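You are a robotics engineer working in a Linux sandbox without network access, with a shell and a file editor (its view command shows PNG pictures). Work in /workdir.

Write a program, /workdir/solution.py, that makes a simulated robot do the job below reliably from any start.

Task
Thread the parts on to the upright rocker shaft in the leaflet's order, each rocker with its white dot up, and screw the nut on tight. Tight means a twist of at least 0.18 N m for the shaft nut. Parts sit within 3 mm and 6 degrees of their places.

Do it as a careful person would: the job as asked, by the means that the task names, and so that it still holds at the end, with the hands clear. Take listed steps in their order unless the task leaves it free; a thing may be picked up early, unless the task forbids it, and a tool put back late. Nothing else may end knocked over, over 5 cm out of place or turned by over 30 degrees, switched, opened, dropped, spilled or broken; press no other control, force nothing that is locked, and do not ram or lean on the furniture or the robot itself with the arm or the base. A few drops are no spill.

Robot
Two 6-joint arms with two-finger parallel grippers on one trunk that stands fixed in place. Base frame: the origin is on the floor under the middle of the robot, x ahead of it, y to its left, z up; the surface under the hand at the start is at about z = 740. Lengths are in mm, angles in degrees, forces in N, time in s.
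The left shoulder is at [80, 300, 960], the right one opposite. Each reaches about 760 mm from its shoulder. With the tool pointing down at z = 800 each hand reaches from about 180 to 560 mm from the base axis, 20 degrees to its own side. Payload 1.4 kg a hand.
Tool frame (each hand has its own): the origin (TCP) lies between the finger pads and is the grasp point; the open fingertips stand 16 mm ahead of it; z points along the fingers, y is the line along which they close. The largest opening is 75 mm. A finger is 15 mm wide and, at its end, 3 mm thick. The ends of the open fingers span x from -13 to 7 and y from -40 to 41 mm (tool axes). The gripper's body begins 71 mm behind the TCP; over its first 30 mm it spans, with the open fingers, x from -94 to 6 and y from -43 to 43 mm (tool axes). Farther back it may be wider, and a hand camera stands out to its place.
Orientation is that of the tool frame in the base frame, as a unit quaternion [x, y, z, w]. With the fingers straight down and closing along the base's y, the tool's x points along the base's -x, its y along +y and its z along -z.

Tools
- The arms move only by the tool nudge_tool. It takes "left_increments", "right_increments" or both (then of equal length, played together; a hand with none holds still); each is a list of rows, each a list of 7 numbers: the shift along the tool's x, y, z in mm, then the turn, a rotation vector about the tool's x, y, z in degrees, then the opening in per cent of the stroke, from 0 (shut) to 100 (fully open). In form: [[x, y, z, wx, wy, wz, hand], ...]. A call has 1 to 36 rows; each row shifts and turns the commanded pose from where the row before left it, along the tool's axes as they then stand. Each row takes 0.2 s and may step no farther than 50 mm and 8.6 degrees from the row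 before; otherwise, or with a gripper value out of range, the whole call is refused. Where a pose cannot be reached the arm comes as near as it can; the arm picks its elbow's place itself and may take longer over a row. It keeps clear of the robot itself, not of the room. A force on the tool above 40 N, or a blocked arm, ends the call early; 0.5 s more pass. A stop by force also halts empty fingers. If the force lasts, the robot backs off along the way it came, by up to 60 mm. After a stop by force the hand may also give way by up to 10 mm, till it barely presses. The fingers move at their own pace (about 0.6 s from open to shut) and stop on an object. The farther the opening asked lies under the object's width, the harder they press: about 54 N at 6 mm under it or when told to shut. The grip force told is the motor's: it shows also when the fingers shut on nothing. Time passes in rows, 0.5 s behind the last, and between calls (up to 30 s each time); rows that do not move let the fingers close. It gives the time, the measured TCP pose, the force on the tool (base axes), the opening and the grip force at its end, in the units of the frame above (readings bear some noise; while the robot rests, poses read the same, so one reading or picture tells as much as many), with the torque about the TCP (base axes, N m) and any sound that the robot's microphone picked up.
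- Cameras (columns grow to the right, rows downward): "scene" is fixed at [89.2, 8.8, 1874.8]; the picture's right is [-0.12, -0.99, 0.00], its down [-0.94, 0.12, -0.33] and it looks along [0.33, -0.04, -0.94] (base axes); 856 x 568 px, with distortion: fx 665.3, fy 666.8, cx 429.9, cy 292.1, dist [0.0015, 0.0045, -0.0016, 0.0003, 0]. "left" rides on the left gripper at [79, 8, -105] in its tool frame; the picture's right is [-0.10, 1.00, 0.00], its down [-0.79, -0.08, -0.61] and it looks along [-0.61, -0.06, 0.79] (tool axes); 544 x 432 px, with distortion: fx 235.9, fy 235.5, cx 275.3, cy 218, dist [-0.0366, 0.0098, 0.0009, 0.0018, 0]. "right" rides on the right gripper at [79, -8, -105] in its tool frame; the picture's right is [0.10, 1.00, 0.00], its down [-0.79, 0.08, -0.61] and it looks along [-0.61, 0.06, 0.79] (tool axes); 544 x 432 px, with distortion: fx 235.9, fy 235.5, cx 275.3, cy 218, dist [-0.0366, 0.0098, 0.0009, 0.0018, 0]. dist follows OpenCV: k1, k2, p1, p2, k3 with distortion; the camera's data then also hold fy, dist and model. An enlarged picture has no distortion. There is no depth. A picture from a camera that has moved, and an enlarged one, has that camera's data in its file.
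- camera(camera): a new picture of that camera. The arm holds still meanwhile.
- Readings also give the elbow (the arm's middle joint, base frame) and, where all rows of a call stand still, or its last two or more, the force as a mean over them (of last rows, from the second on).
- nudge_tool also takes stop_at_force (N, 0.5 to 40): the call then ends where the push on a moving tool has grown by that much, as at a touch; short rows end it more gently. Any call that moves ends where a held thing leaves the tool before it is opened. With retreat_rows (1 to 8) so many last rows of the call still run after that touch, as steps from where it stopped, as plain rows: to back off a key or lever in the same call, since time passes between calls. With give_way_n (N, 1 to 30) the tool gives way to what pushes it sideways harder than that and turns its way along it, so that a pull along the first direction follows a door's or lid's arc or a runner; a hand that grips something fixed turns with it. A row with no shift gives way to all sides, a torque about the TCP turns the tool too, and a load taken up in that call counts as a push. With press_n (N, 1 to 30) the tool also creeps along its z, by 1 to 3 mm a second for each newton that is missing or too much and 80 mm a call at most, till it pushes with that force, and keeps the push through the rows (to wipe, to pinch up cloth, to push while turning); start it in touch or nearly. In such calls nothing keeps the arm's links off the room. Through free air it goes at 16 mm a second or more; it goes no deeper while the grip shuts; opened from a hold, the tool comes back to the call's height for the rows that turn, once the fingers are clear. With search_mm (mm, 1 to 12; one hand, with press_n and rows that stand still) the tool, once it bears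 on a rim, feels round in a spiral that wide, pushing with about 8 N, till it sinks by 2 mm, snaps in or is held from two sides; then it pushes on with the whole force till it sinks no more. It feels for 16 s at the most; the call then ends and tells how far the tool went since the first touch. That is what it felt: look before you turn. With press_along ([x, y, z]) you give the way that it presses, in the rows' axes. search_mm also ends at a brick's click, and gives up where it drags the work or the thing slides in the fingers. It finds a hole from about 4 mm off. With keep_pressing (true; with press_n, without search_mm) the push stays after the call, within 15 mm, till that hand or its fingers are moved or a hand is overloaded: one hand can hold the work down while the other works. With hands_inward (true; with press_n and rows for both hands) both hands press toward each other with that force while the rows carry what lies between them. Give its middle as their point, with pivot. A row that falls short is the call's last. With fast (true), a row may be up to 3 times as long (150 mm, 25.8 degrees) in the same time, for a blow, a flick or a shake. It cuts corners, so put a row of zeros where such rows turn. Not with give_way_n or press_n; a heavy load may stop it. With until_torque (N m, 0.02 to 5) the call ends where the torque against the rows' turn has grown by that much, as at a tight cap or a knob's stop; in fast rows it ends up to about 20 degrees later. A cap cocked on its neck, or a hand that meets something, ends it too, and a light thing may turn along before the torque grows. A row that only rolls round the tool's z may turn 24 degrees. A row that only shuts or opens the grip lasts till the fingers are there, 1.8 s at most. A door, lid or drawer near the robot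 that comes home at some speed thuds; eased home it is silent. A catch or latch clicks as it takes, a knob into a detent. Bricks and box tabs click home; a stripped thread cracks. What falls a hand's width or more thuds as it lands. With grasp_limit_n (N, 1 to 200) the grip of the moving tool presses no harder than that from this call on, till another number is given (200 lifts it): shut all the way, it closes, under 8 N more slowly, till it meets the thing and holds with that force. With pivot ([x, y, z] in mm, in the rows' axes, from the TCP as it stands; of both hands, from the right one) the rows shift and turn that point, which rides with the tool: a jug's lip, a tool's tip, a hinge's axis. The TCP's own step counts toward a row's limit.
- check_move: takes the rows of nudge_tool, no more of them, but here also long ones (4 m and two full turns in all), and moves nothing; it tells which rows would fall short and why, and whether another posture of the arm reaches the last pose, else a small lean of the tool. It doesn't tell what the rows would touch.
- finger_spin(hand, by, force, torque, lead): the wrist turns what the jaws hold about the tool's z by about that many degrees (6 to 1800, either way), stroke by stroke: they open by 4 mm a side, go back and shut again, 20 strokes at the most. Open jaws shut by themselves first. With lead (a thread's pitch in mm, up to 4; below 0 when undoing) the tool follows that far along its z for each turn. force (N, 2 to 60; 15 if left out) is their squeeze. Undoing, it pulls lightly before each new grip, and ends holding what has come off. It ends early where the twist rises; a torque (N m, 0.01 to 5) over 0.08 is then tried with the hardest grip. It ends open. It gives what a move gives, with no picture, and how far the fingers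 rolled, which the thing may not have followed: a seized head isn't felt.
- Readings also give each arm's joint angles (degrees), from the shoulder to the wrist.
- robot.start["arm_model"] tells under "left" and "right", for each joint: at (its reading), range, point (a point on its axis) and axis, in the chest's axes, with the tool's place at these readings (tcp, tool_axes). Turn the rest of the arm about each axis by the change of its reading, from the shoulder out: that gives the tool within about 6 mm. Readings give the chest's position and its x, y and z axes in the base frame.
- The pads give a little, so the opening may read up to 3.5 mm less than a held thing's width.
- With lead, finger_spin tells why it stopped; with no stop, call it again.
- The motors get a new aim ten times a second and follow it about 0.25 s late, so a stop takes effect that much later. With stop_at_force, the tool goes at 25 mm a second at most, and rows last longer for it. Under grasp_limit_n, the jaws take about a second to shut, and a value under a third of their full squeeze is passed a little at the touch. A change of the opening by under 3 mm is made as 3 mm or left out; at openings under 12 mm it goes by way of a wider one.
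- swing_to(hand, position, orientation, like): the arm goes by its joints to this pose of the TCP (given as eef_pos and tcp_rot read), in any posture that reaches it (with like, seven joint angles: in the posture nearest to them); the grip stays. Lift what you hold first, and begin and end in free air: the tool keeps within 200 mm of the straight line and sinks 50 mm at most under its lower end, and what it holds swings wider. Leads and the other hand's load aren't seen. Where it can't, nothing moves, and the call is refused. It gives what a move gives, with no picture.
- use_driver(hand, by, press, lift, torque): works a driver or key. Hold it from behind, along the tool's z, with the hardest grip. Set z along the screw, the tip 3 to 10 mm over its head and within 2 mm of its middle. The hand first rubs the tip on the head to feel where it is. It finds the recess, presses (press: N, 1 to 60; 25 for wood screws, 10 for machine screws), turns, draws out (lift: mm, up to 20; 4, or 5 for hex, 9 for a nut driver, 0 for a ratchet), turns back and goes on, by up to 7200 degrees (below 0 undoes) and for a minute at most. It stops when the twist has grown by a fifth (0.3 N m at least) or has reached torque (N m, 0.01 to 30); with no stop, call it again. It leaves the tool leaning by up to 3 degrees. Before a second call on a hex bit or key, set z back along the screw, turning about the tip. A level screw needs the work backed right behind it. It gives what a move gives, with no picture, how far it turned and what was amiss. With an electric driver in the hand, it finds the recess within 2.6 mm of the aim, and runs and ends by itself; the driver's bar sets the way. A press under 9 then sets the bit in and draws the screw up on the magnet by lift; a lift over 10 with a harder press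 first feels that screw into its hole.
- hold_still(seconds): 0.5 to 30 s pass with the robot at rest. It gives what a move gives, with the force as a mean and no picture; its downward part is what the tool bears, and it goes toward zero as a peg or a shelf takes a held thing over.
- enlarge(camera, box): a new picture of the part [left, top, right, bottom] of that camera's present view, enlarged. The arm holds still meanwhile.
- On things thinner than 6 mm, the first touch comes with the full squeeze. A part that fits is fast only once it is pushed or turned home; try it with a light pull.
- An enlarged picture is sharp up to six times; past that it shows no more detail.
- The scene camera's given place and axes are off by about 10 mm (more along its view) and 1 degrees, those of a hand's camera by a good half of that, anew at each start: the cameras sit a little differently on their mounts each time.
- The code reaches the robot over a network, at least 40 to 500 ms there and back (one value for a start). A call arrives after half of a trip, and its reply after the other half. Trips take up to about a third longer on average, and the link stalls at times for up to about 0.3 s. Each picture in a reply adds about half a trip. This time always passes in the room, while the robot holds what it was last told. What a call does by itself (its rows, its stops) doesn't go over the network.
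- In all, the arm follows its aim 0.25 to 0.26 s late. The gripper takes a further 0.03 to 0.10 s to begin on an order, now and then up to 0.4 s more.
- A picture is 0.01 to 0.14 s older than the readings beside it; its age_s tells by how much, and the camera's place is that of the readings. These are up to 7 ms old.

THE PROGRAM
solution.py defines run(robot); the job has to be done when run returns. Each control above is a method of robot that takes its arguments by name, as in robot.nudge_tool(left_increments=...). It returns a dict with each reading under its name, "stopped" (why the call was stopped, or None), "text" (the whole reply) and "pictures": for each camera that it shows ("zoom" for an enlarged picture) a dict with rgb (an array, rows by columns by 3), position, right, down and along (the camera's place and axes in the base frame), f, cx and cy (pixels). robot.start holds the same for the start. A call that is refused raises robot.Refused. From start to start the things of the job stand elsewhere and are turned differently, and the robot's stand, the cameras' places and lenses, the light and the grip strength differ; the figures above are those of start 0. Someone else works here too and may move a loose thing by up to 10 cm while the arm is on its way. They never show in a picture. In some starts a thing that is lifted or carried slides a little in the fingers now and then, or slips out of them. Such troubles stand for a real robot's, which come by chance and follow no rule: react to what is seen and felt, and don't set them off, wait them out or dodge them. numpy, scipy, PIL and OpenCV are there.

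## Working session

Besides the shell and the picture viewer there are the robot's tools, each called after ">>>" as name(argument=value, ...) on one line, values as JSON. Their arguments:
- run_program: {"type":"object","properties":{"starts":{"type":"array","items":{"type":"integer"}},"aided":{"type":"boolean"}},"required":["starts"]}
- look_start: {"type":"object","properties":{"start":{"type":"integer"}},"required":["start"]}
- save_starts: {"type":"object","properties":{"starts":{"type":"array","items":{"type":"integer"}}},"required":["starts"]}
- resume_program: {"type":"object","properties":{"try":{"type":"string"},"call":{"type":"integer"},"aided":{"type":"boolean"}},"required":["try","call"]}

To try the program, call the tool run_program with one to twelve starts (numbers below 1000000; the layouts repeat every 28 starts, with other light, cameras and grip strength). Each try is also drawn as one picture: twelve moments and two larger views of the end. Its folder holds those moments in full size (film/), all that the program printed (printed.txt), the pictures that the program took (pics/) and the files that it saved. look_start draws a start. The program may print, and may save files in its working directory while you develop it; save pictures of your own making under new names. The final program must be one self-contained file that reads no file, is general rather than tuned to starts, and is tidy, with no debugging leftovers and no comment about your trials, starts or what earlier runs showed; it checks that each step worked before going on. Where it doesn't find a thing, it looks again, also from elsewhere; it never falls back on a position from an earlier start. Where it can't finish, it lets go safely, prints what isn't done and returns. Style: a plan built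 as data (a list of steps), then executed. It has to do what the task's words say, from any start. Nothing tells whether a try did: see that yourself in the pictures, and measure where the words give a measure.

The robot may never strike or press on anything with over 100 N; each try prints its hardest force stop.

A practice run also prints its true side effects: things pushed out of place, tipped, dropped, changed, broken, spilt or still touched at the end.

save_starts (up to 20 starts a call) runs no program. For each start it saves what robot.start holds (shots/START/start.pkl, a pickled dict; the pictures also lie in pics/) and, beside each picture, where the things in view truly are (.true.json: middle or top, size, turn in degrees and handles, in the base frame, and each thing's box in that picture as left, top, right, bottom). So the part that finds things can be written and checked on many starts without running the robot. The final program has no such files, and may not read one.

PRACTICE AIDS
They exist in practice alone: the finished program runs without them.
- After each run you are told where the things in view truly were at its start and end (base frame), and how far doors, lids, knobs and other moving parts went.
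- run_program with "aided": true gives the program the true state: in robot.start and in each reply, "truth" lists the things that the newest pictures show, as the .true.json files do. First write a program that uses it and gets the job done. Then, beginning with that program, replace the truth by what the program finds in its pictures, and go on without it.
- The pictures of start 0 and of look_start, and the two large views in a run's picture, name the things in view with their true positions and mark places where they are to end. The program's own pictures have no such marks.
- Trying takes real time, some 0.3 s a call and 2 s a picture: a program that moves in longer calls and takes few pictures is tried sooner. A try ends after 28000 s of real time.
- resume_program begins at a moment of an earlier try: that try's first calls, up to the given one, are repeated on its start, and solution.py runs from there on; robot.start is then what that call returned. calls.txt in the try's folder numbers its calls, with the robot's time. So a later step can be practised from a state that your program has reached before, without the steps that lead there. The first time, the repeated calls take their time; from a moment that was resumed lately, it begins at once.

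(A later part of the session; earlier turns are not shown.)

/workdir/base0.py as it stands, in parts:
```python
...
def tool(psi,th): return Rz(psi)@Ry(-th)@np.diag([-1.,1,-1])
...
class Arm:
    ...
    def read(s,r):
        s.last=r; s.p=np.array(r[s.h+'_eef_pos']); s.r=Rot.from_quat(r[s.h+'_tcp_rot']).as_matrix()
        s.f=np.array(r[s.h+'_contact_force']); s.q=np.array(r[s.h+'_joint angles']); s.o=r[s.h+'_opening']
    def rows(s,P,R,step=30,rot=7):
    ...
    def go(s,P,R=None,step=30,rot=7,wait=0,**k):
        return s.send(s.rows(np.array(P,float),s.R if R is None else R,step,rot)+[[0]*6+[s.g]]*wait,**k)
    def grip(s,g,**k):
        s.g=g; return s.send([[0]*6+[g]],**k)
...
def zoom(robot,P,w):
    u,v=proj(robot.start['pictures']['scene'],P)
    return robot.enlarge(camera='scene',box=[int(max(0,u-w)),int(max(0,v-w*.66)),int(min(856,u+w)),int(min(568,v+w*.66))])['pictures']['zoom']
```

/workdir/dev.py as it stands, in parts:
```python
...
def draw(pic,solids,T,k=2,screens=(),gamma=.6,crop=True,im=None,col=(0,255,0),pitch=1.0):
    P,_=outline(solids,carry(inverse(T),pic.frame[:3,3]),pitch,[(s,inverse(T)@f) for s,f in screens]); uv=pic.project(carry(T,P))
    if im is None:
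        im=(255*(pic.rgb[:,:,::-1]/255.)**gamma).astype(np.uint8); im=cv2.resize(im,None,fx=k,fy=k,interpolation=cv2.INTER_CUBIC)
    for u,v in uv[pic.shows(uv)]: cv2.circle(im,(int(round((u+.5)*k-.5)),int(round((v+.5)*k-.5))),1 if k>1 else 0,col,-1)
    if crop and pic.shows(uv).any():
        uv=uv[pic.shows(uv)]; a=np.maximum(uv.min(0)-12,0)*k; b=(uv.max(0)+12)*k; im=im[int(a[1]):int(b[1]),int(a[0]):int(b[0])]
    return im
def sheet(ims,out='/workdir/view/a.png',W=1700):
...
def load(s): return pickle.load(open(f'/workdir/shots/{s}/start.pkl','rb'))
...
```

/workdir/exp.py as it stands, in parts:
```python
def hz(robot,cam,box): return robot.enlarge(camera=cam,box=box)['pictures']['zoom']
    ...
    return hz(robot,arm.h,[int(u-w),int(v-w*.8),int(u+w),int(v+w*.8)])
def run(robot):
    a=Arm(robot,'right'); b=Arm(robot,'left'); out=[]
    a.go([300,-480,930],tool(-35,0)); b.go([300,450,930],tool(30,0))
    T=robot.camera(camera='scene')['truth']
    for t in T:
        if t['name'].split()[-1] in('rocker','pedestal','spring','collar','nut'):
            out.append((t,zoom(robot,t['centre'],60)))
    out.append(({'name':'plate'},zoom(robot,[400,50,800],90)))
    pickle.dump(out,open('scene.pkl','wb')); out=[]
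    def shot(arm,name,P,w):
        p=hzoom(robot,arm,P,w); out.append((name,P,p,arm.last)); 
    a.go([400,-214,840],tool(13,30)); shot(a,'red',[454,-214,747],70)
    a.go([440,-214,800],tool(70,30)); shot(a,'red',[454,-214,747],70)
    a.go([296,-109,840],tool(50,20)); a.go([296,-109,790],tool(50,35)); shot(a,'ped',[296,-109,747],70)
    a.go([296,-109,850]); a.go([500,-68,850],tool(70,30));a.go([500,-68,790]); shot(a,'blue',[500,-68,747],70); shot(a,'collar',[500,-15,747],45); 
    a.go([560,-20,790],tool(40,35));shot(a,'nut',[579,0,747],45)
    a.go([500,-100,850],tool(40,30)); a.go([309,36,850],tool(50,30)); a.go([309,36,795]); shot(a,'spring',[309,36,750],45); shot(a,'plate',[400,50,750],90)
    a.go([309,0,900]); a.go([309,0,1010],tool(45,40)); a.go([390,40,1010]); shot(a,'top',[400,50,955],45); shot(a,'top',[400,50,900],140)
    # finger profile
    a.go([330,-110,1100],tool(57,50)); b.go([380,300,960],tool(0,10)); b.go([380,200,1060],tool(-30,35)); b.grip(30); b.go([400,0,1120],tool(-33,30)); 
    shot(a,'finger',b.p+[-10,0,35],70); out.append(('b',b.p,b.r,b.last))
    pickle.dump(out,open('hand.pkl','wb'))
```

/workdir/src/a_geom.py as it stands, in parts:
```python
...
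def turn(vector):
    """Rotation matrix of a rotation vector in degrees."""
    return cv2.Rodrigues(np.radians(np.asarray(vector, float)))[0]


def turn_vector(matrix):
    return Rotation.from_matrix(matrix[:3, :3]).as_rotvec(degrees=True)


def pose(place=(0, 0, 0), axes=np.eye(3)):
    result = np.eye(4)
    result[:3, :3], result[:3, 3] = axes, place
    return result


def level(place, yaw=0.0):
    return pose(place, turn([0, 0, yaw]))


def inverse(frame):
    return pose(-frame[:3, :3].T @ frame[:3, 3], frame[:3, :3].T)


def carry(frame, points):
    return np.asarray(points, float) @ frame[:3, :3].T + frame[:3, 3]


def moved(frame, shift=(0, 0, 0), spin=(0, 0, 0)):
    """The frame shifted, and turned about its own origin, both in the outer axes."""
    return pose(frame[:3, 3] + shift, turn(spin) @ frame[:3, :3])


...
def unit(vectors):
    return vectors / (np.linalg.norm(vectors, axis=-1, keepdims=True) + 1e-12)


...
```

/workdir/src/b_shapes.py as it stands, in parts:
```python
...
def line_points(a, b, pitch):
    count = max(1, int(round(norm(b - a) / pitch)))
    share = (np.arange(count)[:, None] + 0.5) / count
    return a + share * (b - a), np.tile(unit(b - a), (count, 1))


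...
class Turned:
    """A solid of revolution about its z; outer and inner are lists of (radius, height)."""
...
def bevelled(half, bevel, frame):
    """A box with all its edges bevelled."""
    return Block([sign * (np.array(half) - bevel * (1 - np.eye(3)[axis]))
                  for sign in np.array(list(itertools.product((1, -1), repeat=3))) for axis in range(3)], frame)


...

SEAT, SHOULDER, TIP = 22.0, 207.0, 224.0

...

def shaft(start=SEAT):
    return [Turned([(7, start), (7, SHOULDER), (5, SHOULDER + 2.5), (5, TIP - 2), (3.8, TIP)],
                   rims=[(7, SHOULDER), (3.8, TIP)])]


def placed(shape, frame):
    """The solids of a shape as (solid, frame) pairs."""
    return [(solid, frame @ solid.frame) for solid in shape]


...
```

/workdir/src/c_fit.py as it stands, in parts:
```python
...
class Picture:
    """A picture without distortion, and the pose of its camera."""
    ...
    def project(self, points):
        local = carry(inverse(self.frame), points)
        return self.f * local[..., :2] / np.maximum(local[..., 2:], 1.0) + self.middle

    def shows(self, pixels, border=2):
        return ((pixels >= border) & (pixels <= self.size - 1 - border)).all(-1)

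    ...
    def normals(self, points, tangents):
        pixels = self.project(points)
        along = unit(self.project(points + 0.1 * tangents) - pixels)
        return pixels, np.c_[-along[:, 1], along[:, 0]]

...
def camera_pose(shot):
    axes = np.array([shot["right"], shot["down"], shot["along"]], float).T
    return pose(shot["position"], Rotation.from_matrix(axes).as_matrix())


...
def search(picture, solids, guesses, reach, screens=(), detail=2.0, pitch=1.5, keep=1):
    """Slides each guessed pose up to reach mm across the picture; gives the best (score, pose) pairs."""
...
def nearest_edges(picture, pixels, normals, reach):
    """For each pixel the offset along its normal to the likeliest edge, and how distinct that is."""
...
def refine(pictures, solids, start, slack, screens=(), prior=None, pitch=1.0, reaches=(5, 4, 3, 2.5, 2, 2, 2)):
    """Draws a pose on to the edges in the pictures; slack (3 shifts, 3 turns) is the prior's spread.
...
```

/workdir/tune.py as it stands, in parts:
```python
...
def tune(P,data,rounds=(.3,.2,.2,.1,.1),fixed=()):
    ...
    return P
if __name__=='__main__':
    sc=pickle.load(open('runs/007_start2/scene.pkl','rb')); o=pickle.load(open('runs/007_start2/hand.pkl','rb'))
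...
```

View /workdir/view/a.png

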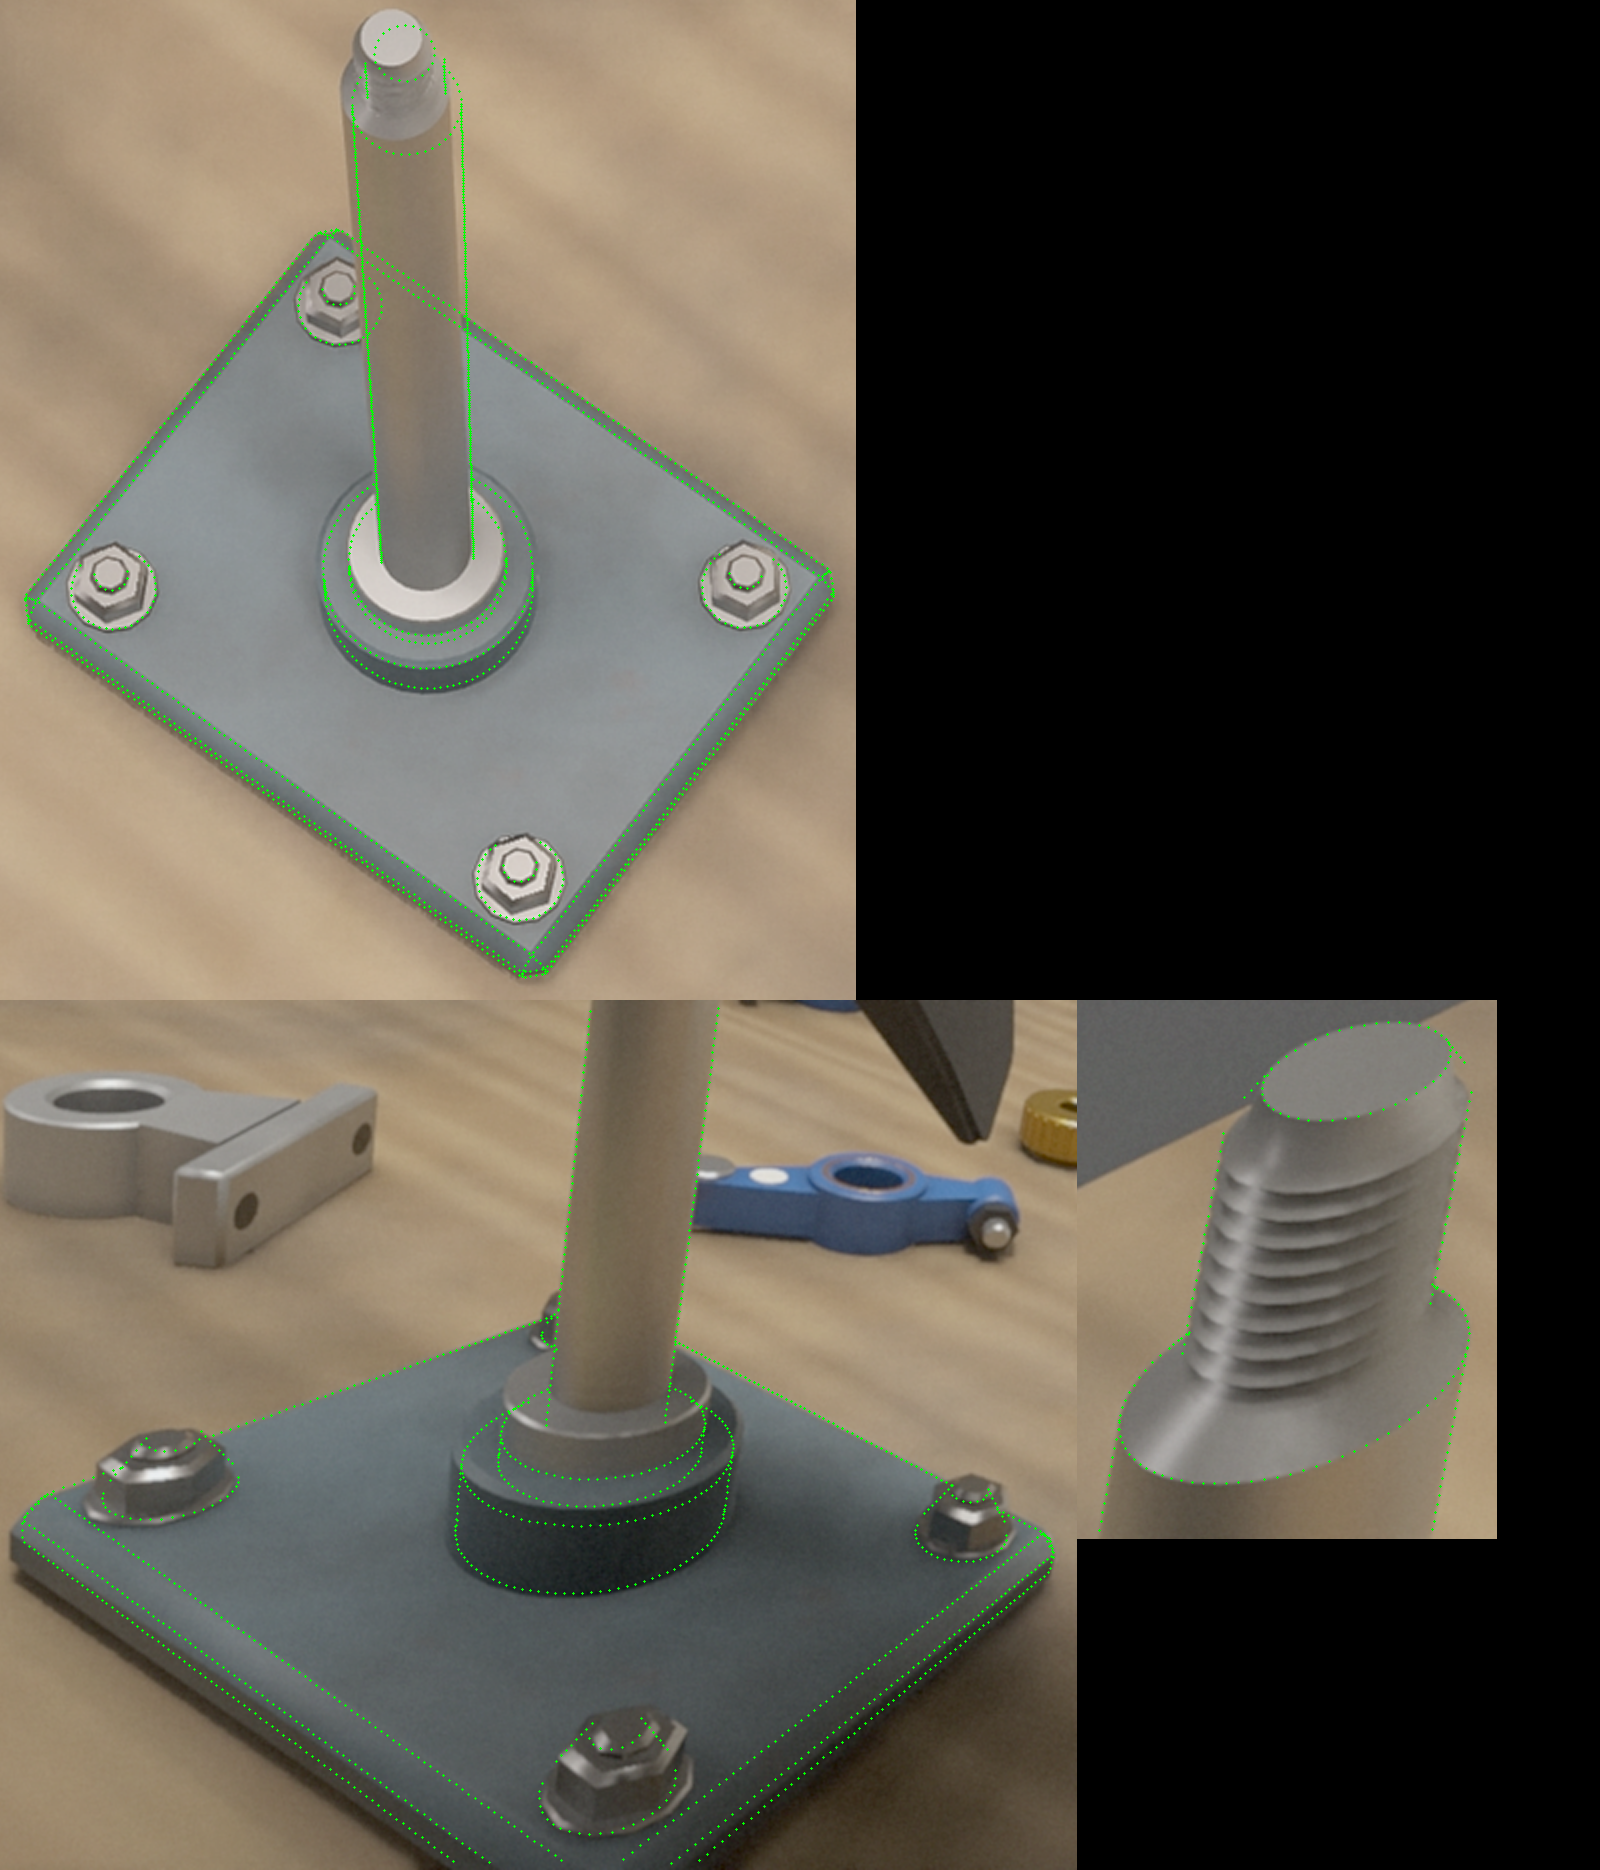

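```bash
cd /workdir; cat > t3.py <<'E'
from tune import *
sc=pickle.load(open('runs/007_start2/scene.pkl','rb')); o=pickle.load(open('runs/007_start2/hand.pkl','rb')); C=pickle.load(open('C2.pkl','rb'))
def m_plate(p):
    bolts = [Turned([(p['w'], p['t']), (p['w'], p['t']+1), (p['br'], p['bh'])], frame=pose((x, y, 0)), rims=[(p['w'], p['t']+.5), (p['br'], p['bh'])]) for x in (-p['bx'], p['bx']) for y in (-p['by'], p['by'])]
    return [bevelled((p['X'], p['Y'], p['t']/2), p['b'], pose((0, 0, p['t']/2))), Turned([(p['r1'], p['t']), (p['r1'], p['h1'])]), Turned([(p['r2'], p['h1']), (p['r2'], p['h2'])]),Turned([(7,p['h2']),(7,120)],rims=[(7,p['h2']+.01)])] + bolts
P=dict(w=7,t=8,br=2.8,bh=16,bx=39,by=29,X=50,Y=40,b=2.5,r1=17,h1=20,r2=12,h2=25)
T=level([405.3,40.5,740],-90); d1=[Picture(sc[-1][1],C),m_plate,T,[10,10,.01,.01,.01,2],T]
pic=Picture(o[7][2]); S=placed(m_plate(P),np.eye(4)); T0=moved(T,[-9,0,-7],[0,2.8,1]); way=unit(T0[:3,3]-pic.frame[:3,3])
(s,T1),=search(pic,S,[moved(T0,way*d) for d in(-8,-6,-4,-2,0,2,4)],15);T3,q=refine([pic],S,T1,[10,10,10,3,3,3],reaches=(8,6,5,4,3,2,2)); print(s,q,T3[:3,3])
d2=[pic,m_plate,T3,[10,10,10,3,3,3],T3]
tune(P,[d1,d2],rounds=(1,.5,.5,.3,.3,.2,.15)); print(d1[2][:3,3],d2[2][:3,3],turn_vector(d2[2]@inverse(T)))
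im=draw(pic,placed(m_plate(P),np.eye(4)),d2[2],k=1)[::-1,::-1]
# finger pictures
ims=[im]
for n in ('022','024','027'):
    j=json.load(open(f'runs/006_start2/pics/{n}_zoom.json')); print(j['f'],j['cx'],j['cy'])
for s in (0,1,3,4,9,14):
    d=load(s)
    p=d['pictures']['right']; ims.append(cv2.resize((255*(p['rgb'][170:330,130:420,::-1]/255.)**.6).astype(np.uint8),None,fx=1.8,fy=1.8))
sheet(ims,W=1600)
E
python3 t3.py
```

```text
0.5066283795818592 0.46727718424334314 [396.51  40.72 732.95]
0.612 {'w': 6.7, 't': 7.85, 'br': 3.0, 'bh': 15.15, 'bx': 39.2, 'by': 29.2, 'X': 50.2, 'Y': 40.15, 'b': 3.0, 'r1': 17.2, 'h1': 20.55, 'r2': 11.8, 'h2': 28}
[405.39  40.71 740.  ] [397.43  41.75 732.17] [-0.21  2.92  2.17]
699.0 273.5 217.9
699.0 273.5 217.9
699.0 273.5 217.9
```

View /workdir/view/a.png

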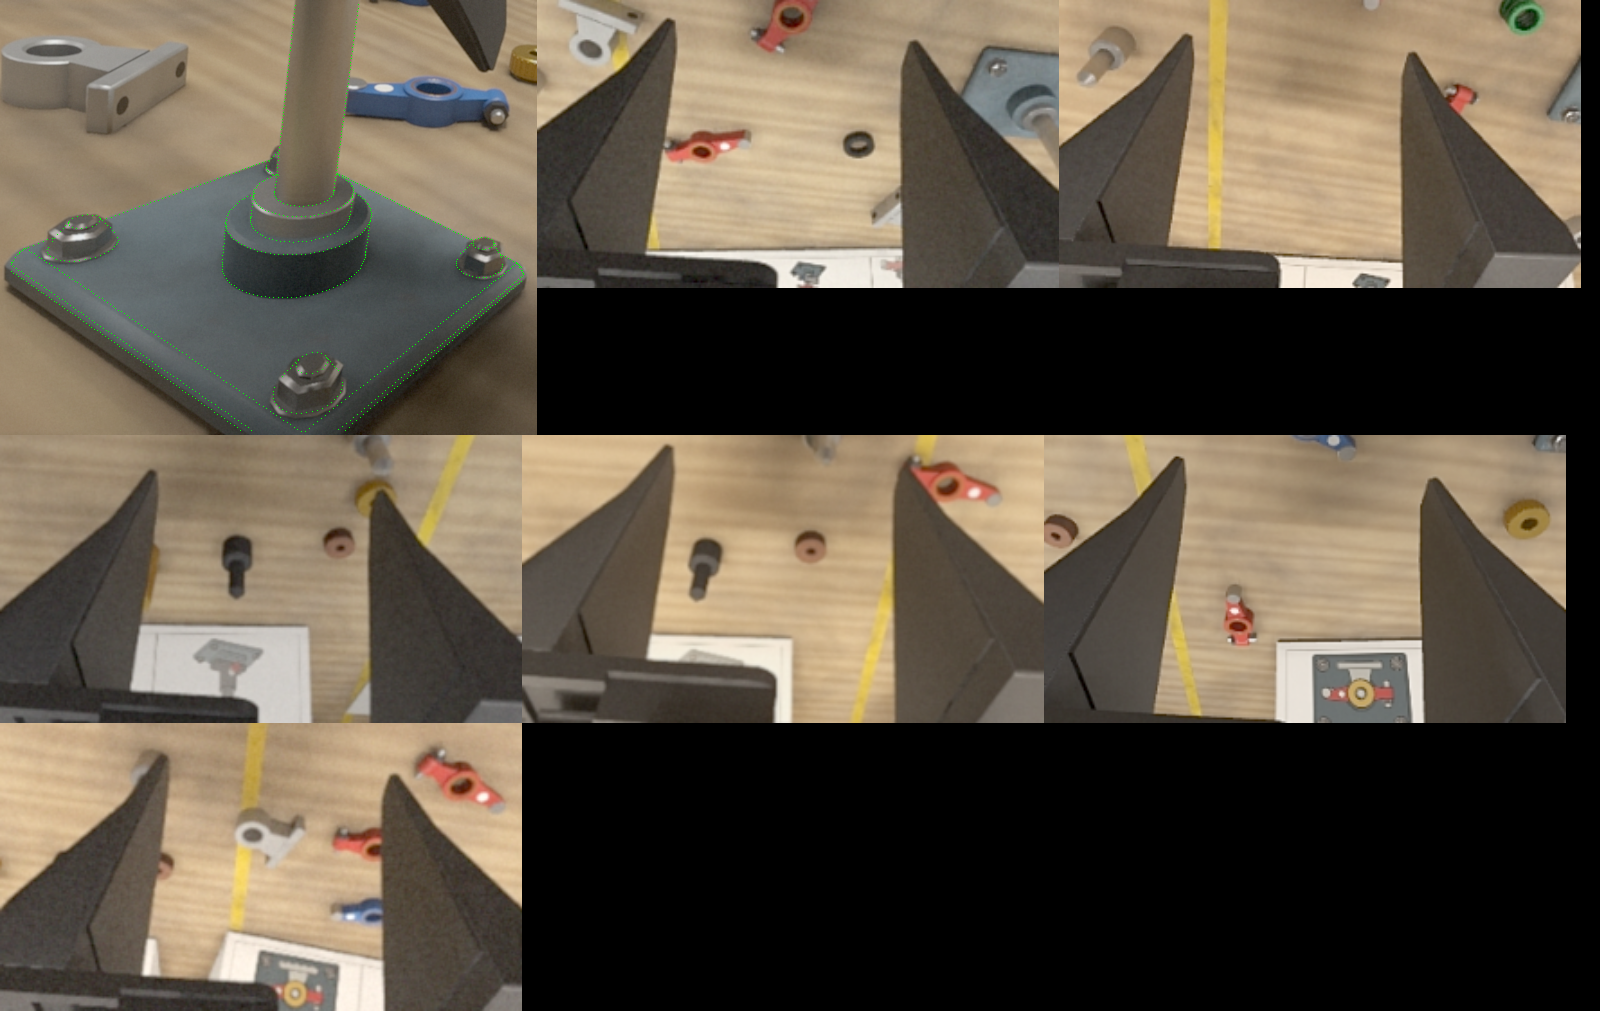

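```bash
cd /workdir; python3 - <<'E'
s=open('src/b_shapes.py').read()
a=s.index('SEAT, SHOULDER'); b=s.index('def shaft(')
s=s[:a]+'''SEAT, SHOULDER, TIP = 28.0, 211.0, 228.0


def plate():
    bolts = [Turned([(6.7, 8), (6.7, 9), (3, 15.2)], frame=pose((x, y, 0)), rims=[(6.7, 8.4), (3, 15.2)])
             for x in (-39, 39) for y in (-29, 29)]
    return [bevelled((50, 40, 4), 3, pose((0, 0, 4))), Turned([(17.1, 8), (17.1, 20.5)]),
            Turned([(11.9, 20.5), (11.9, SEAT)])] + bolts


'''+s[b:]
open('src/b_shapes.py','w').write(s)
E
python3 - <<'E'
s=open('/workdir/exp.py').read()
s=s[:s.index('def run(')]+'''
def run(robot):
    out=[]; rng=np.random.default_rng(0)
    T=robot.start['truth']; sp=[t for t in T if t['name']=='new spacer'][0]['centre']; S=np.array([sp[0]+60,sp[1]+370,740])
    a=Arm(robot,'right'); b=Arm(robot,'left')
    for arm,sg,other in ((a,-1,b),(b,1,a)):
        base=np.array([60,300*sg,0]); d=S-base; az=np.degrees(np.arctan2(d[1],d[0])); e=np.array([np.cos(np.radians(az)),np.sin(np.radians(az)),0])
        arm.go([330,300*sg,900],tool(az,15))
        arm.go(S-e*190+[0,0,130],tool(az,0))
        for g in (100,60,30,0):
            arm.grip(g); arm.go(arm.P); out.append(('finger',arm.h,hz(robot,arm.h,[160,150,390,330]),arm.last))
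        arm.grip(100)
        for k in range(16):
            hi=k>=8
            da=rng.uniform(-45,45); dh=rng.uniform(-35,35); th=rng.uniform(20,40) if hi else rng.uniform(5,35)
            aa=np.radians(az+da); r=rng.uniform(150,200)
            P=S-r*np.array([np.cos(aa),np.sin(aa),0])+[0,0,rng.uniform(190,250) if hi else rng.uniform(70,130)]
            arm.go(P,tool(az+da*.7+dh,th))
            out.append(('kin',arm.h,robot.camera(camera=arm.h)['pictures'][arm.h],arm.last))
        arm.go([300,400*sg,930],tool(20*sg,10))
    out.append(('scene',S,zoom(robot,S+[0,0,60],120),robot.camera(camera='scene')))
    pickle.dump(out,open('kin.pkl','wb'))
'''
open('/workdir/exp.py','w').write(s)
E
cat base0.py exp.py > solution.py
```

```text
(no output)
```

>>> run_program(starts=[2,10,20], aided=true)

```text
start 2: the program ran to its end; ended at 110 s after 98 calls; force stops 0; side effects: none; picture: runs/008_start2/film.png
truly, at the start (base frame, mm): inlet rocker middle [512.0, 92.0, 747.0], turned 135.0 degrees; shaft pedestal middle [320.0, 188.0, 749.0], turned -82.0 degrees; exhaust rocker middle [274.0, -207.0, 747.0], turned 136.0 degrees; spacer spring middle [309.0, 36.0, 750.0], turned -92.0 degrees; inlet rocker middle [639.0, 214.0, 747.0], turned -34.0 degrees; shaft pedestal middle [296.0, -109.0, 749.0], turned 145.0 degrees; exhaust rocker middle [454.0, -214.0, 747.0], turned -167.0 degrees; spacer spring middle [291.0, 265.0, 750.0], turned -9.0 degrees; inlet rocker middle [500.0, -68.0, 747.0], turned 6.0 degrees; shaft pedestal middle [429.0, 177.0, 749.0], turned 31.0 degrees; exhaust rocker middle [534.0, -235.0, 747.0], turned -89.0 degrees; end collar middle [500.0, -15.0, 744.0], turned -62.0 degrees; shaft nut middle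 [579.0, 0.0, 747.0], turned -127.0 degrees; new nozzle middle [435.0, -330.0, 767.0], turned 90.0 degrees; new spacer middle [345.0, -330.0, 746.0], turned 90.0 degrees; rusty spacer middle [535.0, -330.0, 746.0], turned 90.0 degrees
truly, at the end (base frame, mm): inlet rocker middle [512.0, 92.0, 747.0], turned 135.0 degrees; shaft pedestal middle [320.0, 188.0, 749.0], turned -82.0 degrees; exhaust rocker middle [274.0, -207.0, 747.0], turned 136.0 degrees; spacer spring middle [309.0, 36.0, 750.0], turned -92.0 degrees; inlet rocker middle [639.0, 214.0, 747.0], turned -34.0 degrees; shaft pedestal middle [296.0, -109.0, 749.0], turned 145.0 degrees; exhaust rocker middle [454.0, -214.0, 747.0], turned -167.0 degrees; spacer spring middle [291.0, 265.0, 750.0], turned -9.0 degrees; inlet rocker middle [500.0, -68.0, 747.0], turned 6.0 degrees; shaft pedestal middle [429.0, 177.0, 749.0], turned 31.0 degrees; exhaust rocker middle [534.0, -235.0, 747.0], turned -89.0 degrees; end collar middle [500.0, -15.0, 744.0], turned -62.0 degrees; shaft nut middle [579.0, 0.0, 747.0], turned -127.0 degrees; new spacer middle [345.0, -330.0, 746.0], turned 90.0 degrees; new nozzle middle [435.0, -330.0, 767.0], turned 90.0 degrees; sooty nozzle middle [545.0, -410.0, 767.0], turned 90.0 degrees
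truly, parts that move: right spares cupboard door turns from 0 (shut) to 105 (open) degrees: 0 at the start, 0 to 0 on the way, 0 at the end

start 10: the program ran to its end; ended at 126 s after 98 calls; force stops 0; side effects: none; picture: runs/008_start10/film.png
truly, at the start (base frame, mm): inlet rocker middle [508.0, 92.0, 747.0], turned 22.0 degrees; shaft pedestal middle [382.0, 257.0, 749.0], turned -105.0 degrees; exhaust rocker middle [343.0, -222.0, 747.0], turned -54.0 degrees; spacer spring middle [262.0, -182.0, 750.0], turned -114.0 degrees; inlet rocker middle [618.0, 252.0, 747.0], turned 80.0 degrees; shaft pedestal middle [448.0, -141.0, 749.0], turned -173.0 degrees; exhaust rocker middle [318.0, -74.0, 747.0], turned 179.0 degrees; spacer spring middle [321.0, 97.0, 750.0], turned -11.0 degrees; inlet rocker middle [309.0, 167.0, 747.0], turned 20.0 degrees; shaft pedestal middle [548.0, 260.0, 749.0], turned -169.0 degrees; exhaust rocker middle [529.0, 163.0, 747.0], turned 180.0 degrees; end collar middle [521.0, -28.0, 744.0], turned -42.0 degrees; shaft nut middle [531.0, -127.0, 747.0], turned 172.0 degrees; new nozzle middle [435.0, -330.0, 767.0], turned 90.0 degrees; new spacer middle [345.0, -330.0, 746.0], turned 90.0 degrees; rusty spacer middle [535.0, -330.0, 746.0], turned 90.0 degrees
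truly, at the end (base frame, mm): inlet rocker middle [508.0, 92.0, 747.0], turned 22.0 degrees; shaft pedestal middle [382.0, 257.0, 749.0], turned -105.0 degrees; exhaust rocker middle [343.0, -222.0, 747.0], turned -54.0 degrees; spacer spring middle [262.0, -182.0, 750.0], turned -114.0 degrees; inlet rocker middle [618.0, 252.0, 747.0], turned 80.0 degrees; shaft pedestal middle [448.0, -141.0, 749.0], turned -173.0 degrees; exhaust rocker middle [318.0, -74.0, 747.0], turned 179.0 degrees; spacer spring middle [321.0, 97.0, 750.0], turned -11.0 degrees; inlet rocker middle [309.0, 167.0, 747.0], turned 20.0 degrees; shaft pedestal middle [548.0, 260.0, 749.0], turned -169.0 degrees; exhaust rocker middle [529.0, 163.0, 747.0], turned 180.0 degrees; end collar middle [521.0, -28.0, 744.0], turned -42.0 degrees; shaft nut middle [531.0, -127.0, 747.0], turned 172.0 degrees; new spacer middle [345.0, -330.0, 746.0], turned 90.0 degrees; new nozzle middle [435.0, -330.0, 767.0], turned 90.0 degrees; sooty nozzle middle [545.0, -410.0, 767.0], turned 90.0 degrees
truly, parts that move: right spares cupboard door turns from 0 (shut) to 105 (open) degrees: 0 at the start, 0 to 0 on the way, 0 at the end

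start 20: the program ran to its end; ended at 93 s after 98 calls; force stops 0; side effects: none; picture: runs/008_start20/film.png
truly, at the start (base frame, mm): inlet rocker middle [587.0, 188.0, 747.0], turned 167.0 degrees; shaft pedestal middle [279.0, 219.0, 749.0], turned 83.0 degrees; exhaust rocker middle [348.0, -124.0, 747.0], turned -4.0 degrees; spacer spring middle [509.0, 222.0, 750.0], turned -155.0 degrees; inlet rocker middle [302.0, 75.0, 747.0], turned -175.0 degrees; shaft pedestal middle [569.0, 58.0, 749.0], turned 137.0 degrees; exhaust rocker middle [317.0, 4.0, 747.0], turned 89.0 degrees; spacer spring middle [235.0, -127.0, 750.0], turned 90.0 degrees; inlet rocker middle [470.0, 134.0, 747.0], turned 76.0 degrees; shaft pedestal middle [496.0, -40.0, 749.0], turned -19.0 degrees; exhaust rocker middle [520.0, -123.0, 747.0], turned -19.0 degrees; end collar middle [276.0, -220.0, 744.0], turned 152.0 degrees; shaft nut middle [380.0, 127.0, 747.0], turned 63.0 degrees; new nozzle middle [435.0, -330.0, 767.0], turned 90.0 degrees; new spacer middle [345.0, -330.0, 746.0], turned 90.0 degrees; rusty spacer middle [535.0, -330.0, 746.0], turned 90.0 degrees
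truly, at the end (base frame, mm): inlet rocker middle [587.0, 188.0, 747.0], turned 167.0 degrees; shaft pedestal middle [279.0, 219.0, 749.0], turned 83.0 degrees; exhaust rocker middle [348.0, -124.0, 747.0], turned -4.0 degrees; spacer spring middle [509.0, 222.0, 750.0], turned -155.0 degrees; inlet rocker middle [302.0, 75.0, 747.0], turned -175.0 degrees; shaft pedestal middle [569.0, 58.0, 749.0], turned 137.0 degrees; exhaust rocker middle [317.0, 4.0, 747.0], turned 89.0 degrees; spacer spring middle [235.0, -127.0, 750.0], turned 90.0 degrees; inlet rocker middle [470.0, 134.0, 747.0], turned 76.0 degrees; shaft pedestal middle [496.0, -40.0, 749.0], turned -19.0 degrees; exhaust rocker middle [520.0, -123.0, 747.0], turned -19.0 degrees; end collar middle [276.0, -220.0, 744.0], turned 152.0 degrees; shaft nut middle [380.0, 127.0, 747.0], turned 63.0 degrees; new spacer middle [345.0, -330.0, 746.0], turned 90.0 degrees; new nozzle middle [435.0, -330.0, 767.0], turned 90.0 degrees; sooty nozzle middle [545.0, -410.0, 767.0], turned 90.0 degrees
truly, parts that move: right spares cupboard door turns from 0 (shut) to 105 (open) degrees: 0 at the start, 0 to 0 on the way, 0 at the end
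```

```bash
cd /workdir; cat > t4.py <<'E'
from dev import *
ims=[]
o=pickle.load(open('runs/008_start10/kin.pkl','rb'))
F=[x for x in o if x[0]=='finger']
for k in (0,2):
    _,h,p,l=F[k]; print(h,l[h+'_opening'],p['f'],p['cx'],p['cy'],p['rgb'].shape)
    im=cv2.resize((255*(p['rgb'][:,:,::-1]/255.)**.5).astype(np.uint8),None,fx=1.5,fy=1.5,interpolation=cv2.INTER_CUBIC)
    for u in range(0,544,50): im[::6,int(u*1.5)]=(0,255,255); cv2.putText(im,str(u),(int(u*1.5),12),0,.4,(0,0,255),1)
    for v in range(0,430,50): im[int(v*1.5),::6]=(0,255,255); cv2.putText(im,str(v),(0,int(v*1.5)+10),0,.4,(0,0,255),1)
    ims.append(im)
sheet(ims,W=1640)
E
python3 t4.py
```

```text
right 75.0 549.9 273.7 165.3 (435, 544, 3)
right 23.0 549.9 273.7 165.3 (435, 544, 3)
```

View /workdir/view/a.png

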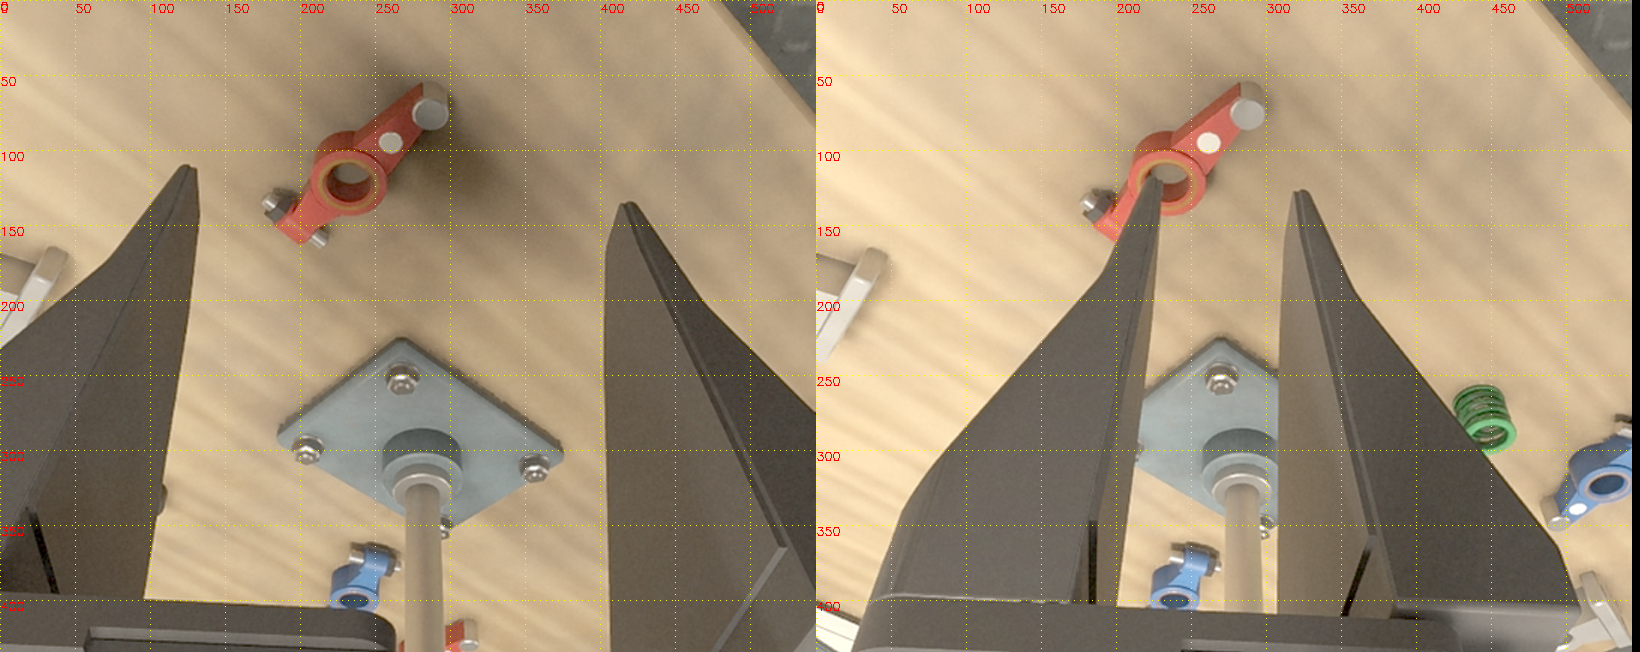

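```bash
cd /workdir; cat > t5.py <<'E'
from dev import *
def mount(h):
    y=8 if h=='left' else -8
    c=np.array([79,y,-105.]); al=-unit(c); ri=unit(np.array([-y/79,1,0])); return pose(c,np.array([ri,np.cross(al,ri),al]).T)
def toolpose(l,h): return pose(l[h+'_eef_pos'],Rotation.from_quat(l[h+'_tcp_rot']).as_matrix())
M={}
for h in('left','right'):
    A=[inverse(toolpose(d,h))@camera_pose(d['pictures'][h]) for d in map(load,range(28))]
    M[h]=pose(np.mean([a[:3,3] for a in A],0),Rotation.from_matrix([a[:3,:3] for a in A]).mean().as_matrix())
    if __name__=='__main__': print(h,M[h][:3,3],np.std([a[:3,3] for a in A],0),turn_vector(M[h]@inverse(mount(h))),M[h][:3,:3].round(4).tolist())
class Wire:
    frame=np.eye(4)
    def __init__(s,pts): s.p=np.array(pts,float)
    def edges(s,eye,pitch): return [line_points(a,b,pitch) for a,b in zip(s.p,s.p[1:])]
    def holds(s,p): return np.zeros(p.shape[:-1],bool)
def fingers(W,o): return placed([Wire((W+[0,o/2,0])*[1,s,1]) for s in(1,-1)],np.eye(4))
if __name__=='__main__':
    o=pickle.load(open('runs/008_start10/kin.pkl','rb')); F=[x for x in o if x[0]=='finger']
    pic=Picture(F[0][2],M['right'])
    obs={'base':[(23,-1,57,340),(23,1,494,366)],'kink':[(75,-1,70,176),(75,1,468,202),(23,-1,190,182),(23,1,358,194)],'out':[(75,-1,121,111),(75,1,423,136),(23,-1,223,118),(23,1,327,127)],
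     'in':[(75,-1,130,111),(75,1,413,135),(23,-1,229,119),(23,1,318,128)],'far':[(75,-1,133,143),(75,1,403,170),(23,1,311,160),(23,-1,230,150)],'mid':[(75,-1,124,230),(75,1,403,255),(23,-1,223,236),(23,1,309,245)],'end':[(75,-1,97,392),(75,1,406,412),(23,-1,200,398),(23,1,308,406)],'crease':[(75,-1,22,340),(75,1,523,364),(23,-1,185,347),(23,1,369,357)]}
    def f(x):
        T=moved(np.eye(4),x[:3],x[3:6]); W=x[6:].reshape(-1,3); r=[]
        for w,(k,L) in zip(W,obs.items()):
            for op,s,u,v in L: r+=list(pic.project(carry(T,(w+[0,op/2,0])*[1,s,1]))-[u,v])
        return np.r_[r,x[[0,2]]*10,x[3:6]/.5,(W[0,0]-5)]
    r=least_squares(f,np.r_[np.zeros(6),np.tile([0,3,0],len(obs))]); print(r.x[:6],np.abs(r.fun).max())
    for k,w in zip(obs,r.x[6:].reshape(-1,3)): print(k,w)
    W=r.x[6:].reshape(-1,3)[:7]; pickle.dump(W,open('W.pkl','wb'))
E
python3 t5.py
cat > t6.py <<'E'
from t5 import *
W=pickle.load(open('W.pkl','rb')); data=[]
for s in (2,10,20):
    o=pickle.load(open(f'runs/008_start{s}/kin.pkl','rb'))
    for h in('right','left'):
        F=[x for x in o if x[0]=='finger' and x[1]==h][:3]; pics=[(Picture(x[2],M[h]),x[3][h+'_opening']) for x in F]
        way=M[h][:3,2]; (sc,T),=search(pics[0][0],fingers(W,pics[0][1]),[pose(way*d) for d in range(-12,13,2)],14)
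        T,q=refine([pics[0][0]],fingers(W,pics[0][1]),T,[6,6,6,.6,.6,.6],prior=np.eye(4)); data.append([pics,T]); print(s,h,[p[1] for p in pics],sc,q,T[:3,3],turn_vector(T))
def pts(W,op):
    t=(np.arange(12)[:,None,None]+.5)/12; P=(W[:-1]+t*(W[1:]-W[:-1])); D=np.broadcast_to(unit(W[1:]-W[:-1]),P.shape); P=P.reshape(-1,3)+[0,op/2,0]; D=D.reshape(-1,3)
    return np.r_[P,P*[1,-1,1]],np.r_[D,D*[1,-1,1]]
W0=W.copy()
for reach in (5,4,3,2,2):
    L=[]
    for i,(pics,T) in enumerate(data):
        for pic,op in pics:
            P,D=pts(W,op); uv,n=pic.normals(carry(T,P),D@T[:3,:3].T); off,d=nearest_edges(pic,uv,n,reach); L.append((i,pic,op,uv+off[:,None]*n,n,d*pic.shows(uv,5)))
    def f(x):
        Wn=x[:21].reshape(7,3); X=x[21:57].reshape(6,6); r=[]; Ts=[pose(v[:3],turn(v[3:])) for v in X]
        for i,pic,op,uv,n,d in L: r.append(((pic.project(carry(Ts[i],pts(Wn,op)[0]))-uv)*n).sum(1)*d)
        return np.r_[np.concatenate(r),(Wn-W0).ravel()*.3,X[:,:3].ravel()/6,X[:,3:].ravel()/.4]
    r=least_squares(f,np.r_[W.ravel(),np.concatenate([np.r_[T[:3,3],turn_vector(T)] for _,T in data])],loss='soft_l1',f_scale=.5,max_nfev=15)
    W=r.x[:21].reshape(7,3)
    for d,v in zip(data,r.x[21:57].reshape(6,6)): d[1]=pose(v[:3],turn(v[3:]))
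print(W,r.x[21:].reshape(6,6),np.median(np.abs(r.fun)),np.percentile(np.abs(r.fun),90))
A=[]
for s in range(28):
    d=load(s); pic=Picture(d['pictures']['right'],M['right']); S=fingers(W,d['right_opening'])
    (sc,T),=search(pic,S,[pose(M['right'][:3,2]*k) for k in range(-12,13,2)],14); T,q=refine([pic],S,T,[6,6,6,.6,.6,.6],prior=np.eye(4),reaches=(3,2,2,2,2)); A.append(np.r_[T[:3,3],turn_vector(T),sc,q])
    pic=Picture(d['pictures']['left'],M['left']); S=fingers(W,d['left_opening'])
    (sc,T),=search(pic,S,[pose(M['left'][:3,2]*k) for k in range(-12,13,2)],14); T,q=refine([pic],S,T,[6,6,6,.6,.6,.6],prior=np.eye(4),reaches=(3,2,2,2,2)); A.append(np.r_[T[:3,3],turn_vector(T),sc,q])
A=np.array(A); A=A[A[:,6]>.6]; print(len(A),A.mean(0),A.std(0),np.abs(A).max(0))
m=A.mean(0); print(carry(pose(m[:3]*[1,0,1],turn([0,m[4],0])),W).round(1).tolist())
E
python3 t6.py
```

```text
left [  77.72    7.65 -104.33] [0.61 0.18 0.72] [ 0.06 -0.62 -0.17] [[-0.0977, -0.7872, -0.6089], [0.9952, -0.0774, -0.0597], [-0.0001, -0.6119, 0.791]]
right [  79.72   -9.59 -105.16] [0.19 0.19 0.19] [-0.06 -0.63  0.19] [[0.0974, -0.7871, -0.609], [0.9952, 0.0771, 0.0596], [0.0, -0.6119, 0.7909]]
[-0.   -1.4   0.    0.3   0.    0.34] 3.921488916993212
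base [  4.99  22.56 -55.58]
kink [-0.76  7.89 -9.36]
out [ 0.77  2.21 15.45]
in [-1.34  0.62 18.52]
far [-10.5   -0.18  16.15]
mid [-25.3   -0.15  -2.11]
end [-54.37   2.31 -30.82]
crease [  1.34   3.5  -52.99]
2 right [74.9, 44.8, 23.2] 0.9666910995671778 0.9911002259951885 [ 8.17  3.19 -3.54] [-0.1  -0.07 -0.24]
2 left [74.9, 44.8, 23.2] 0.8986318124889654 0.9618418031810323 [-5.75  2.63  8.57] [ 0.35  0.59 -0.04]
10 right [75.0, 45.1, 23.0] 0.9665680829216452 0.9801688581459193 [ 0.28 -1.56  0.2 ] [0.39 0.4  0.25]
10 left [75.0, 45.1, 23.0] 0.8649164987895304 0.9744048566118373 [-1.43 -6.26 -2.27] [-0.31  0.42 -0.25]
20 right [75.1, 45.0, 23.0] 0.9682015759205957 0.9811535769643883 [-1.35  2.09  1.64] [0.28 0.46 0.4 ]
20 left [75.1, 45.0, 23.0] 0.9251998465401786 0.9661661999807531 [-1.64  1.03 10.23] [ 0.13  0.8  -0.02]
[[  0.36  25.69 -54.96]
 [ -0.24   7.58 -10.63]
 [ -0.25   2.57  17.08]
 [ -0.96   0.05  16.59]
 [-11.21   0.04  16.62]
 [-24.01   0.06   2.29]
 [-53.97   2.1  -31.19]] [[ 8.36  2.8  -3.49 -0.79 -0.18 -0.88]
 [-5.51  2.56  8.68  0.28 -0.14 -0.13]
 [ 0.51 -1.45  0.39  0.44 -0.18  0.39]
 [-1.19 -6.3  -2.13 -0.12  0.13 -0.21]
 [-1.    2.03  1.85  0.11  0.25  0.26]
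 [-1.34  1.   10.43  0.11  0.19 -0.04]] 0.13758264641029416 0.4064215508155078
53 [ 5.42 -1.17 -1.27  0.09  0.17  0.07  0.83  0.95] [5.2  4.12 5.   0.29 0.24 0.23 0.08 0.02] [15.27  9.87 12.73  0.66  0.62  0.69  0.96  0.98]
[[5.6, 25.7, -56.2], [5.2, 7.6, -11.9], [5.2, 2.6, 15.8], [4.5, 0.1, 15.3], [-5.7, 0.0, 15.4], [-18.6, 0.1, 1.1], [-48.6, 2.1, -32.3]]
```

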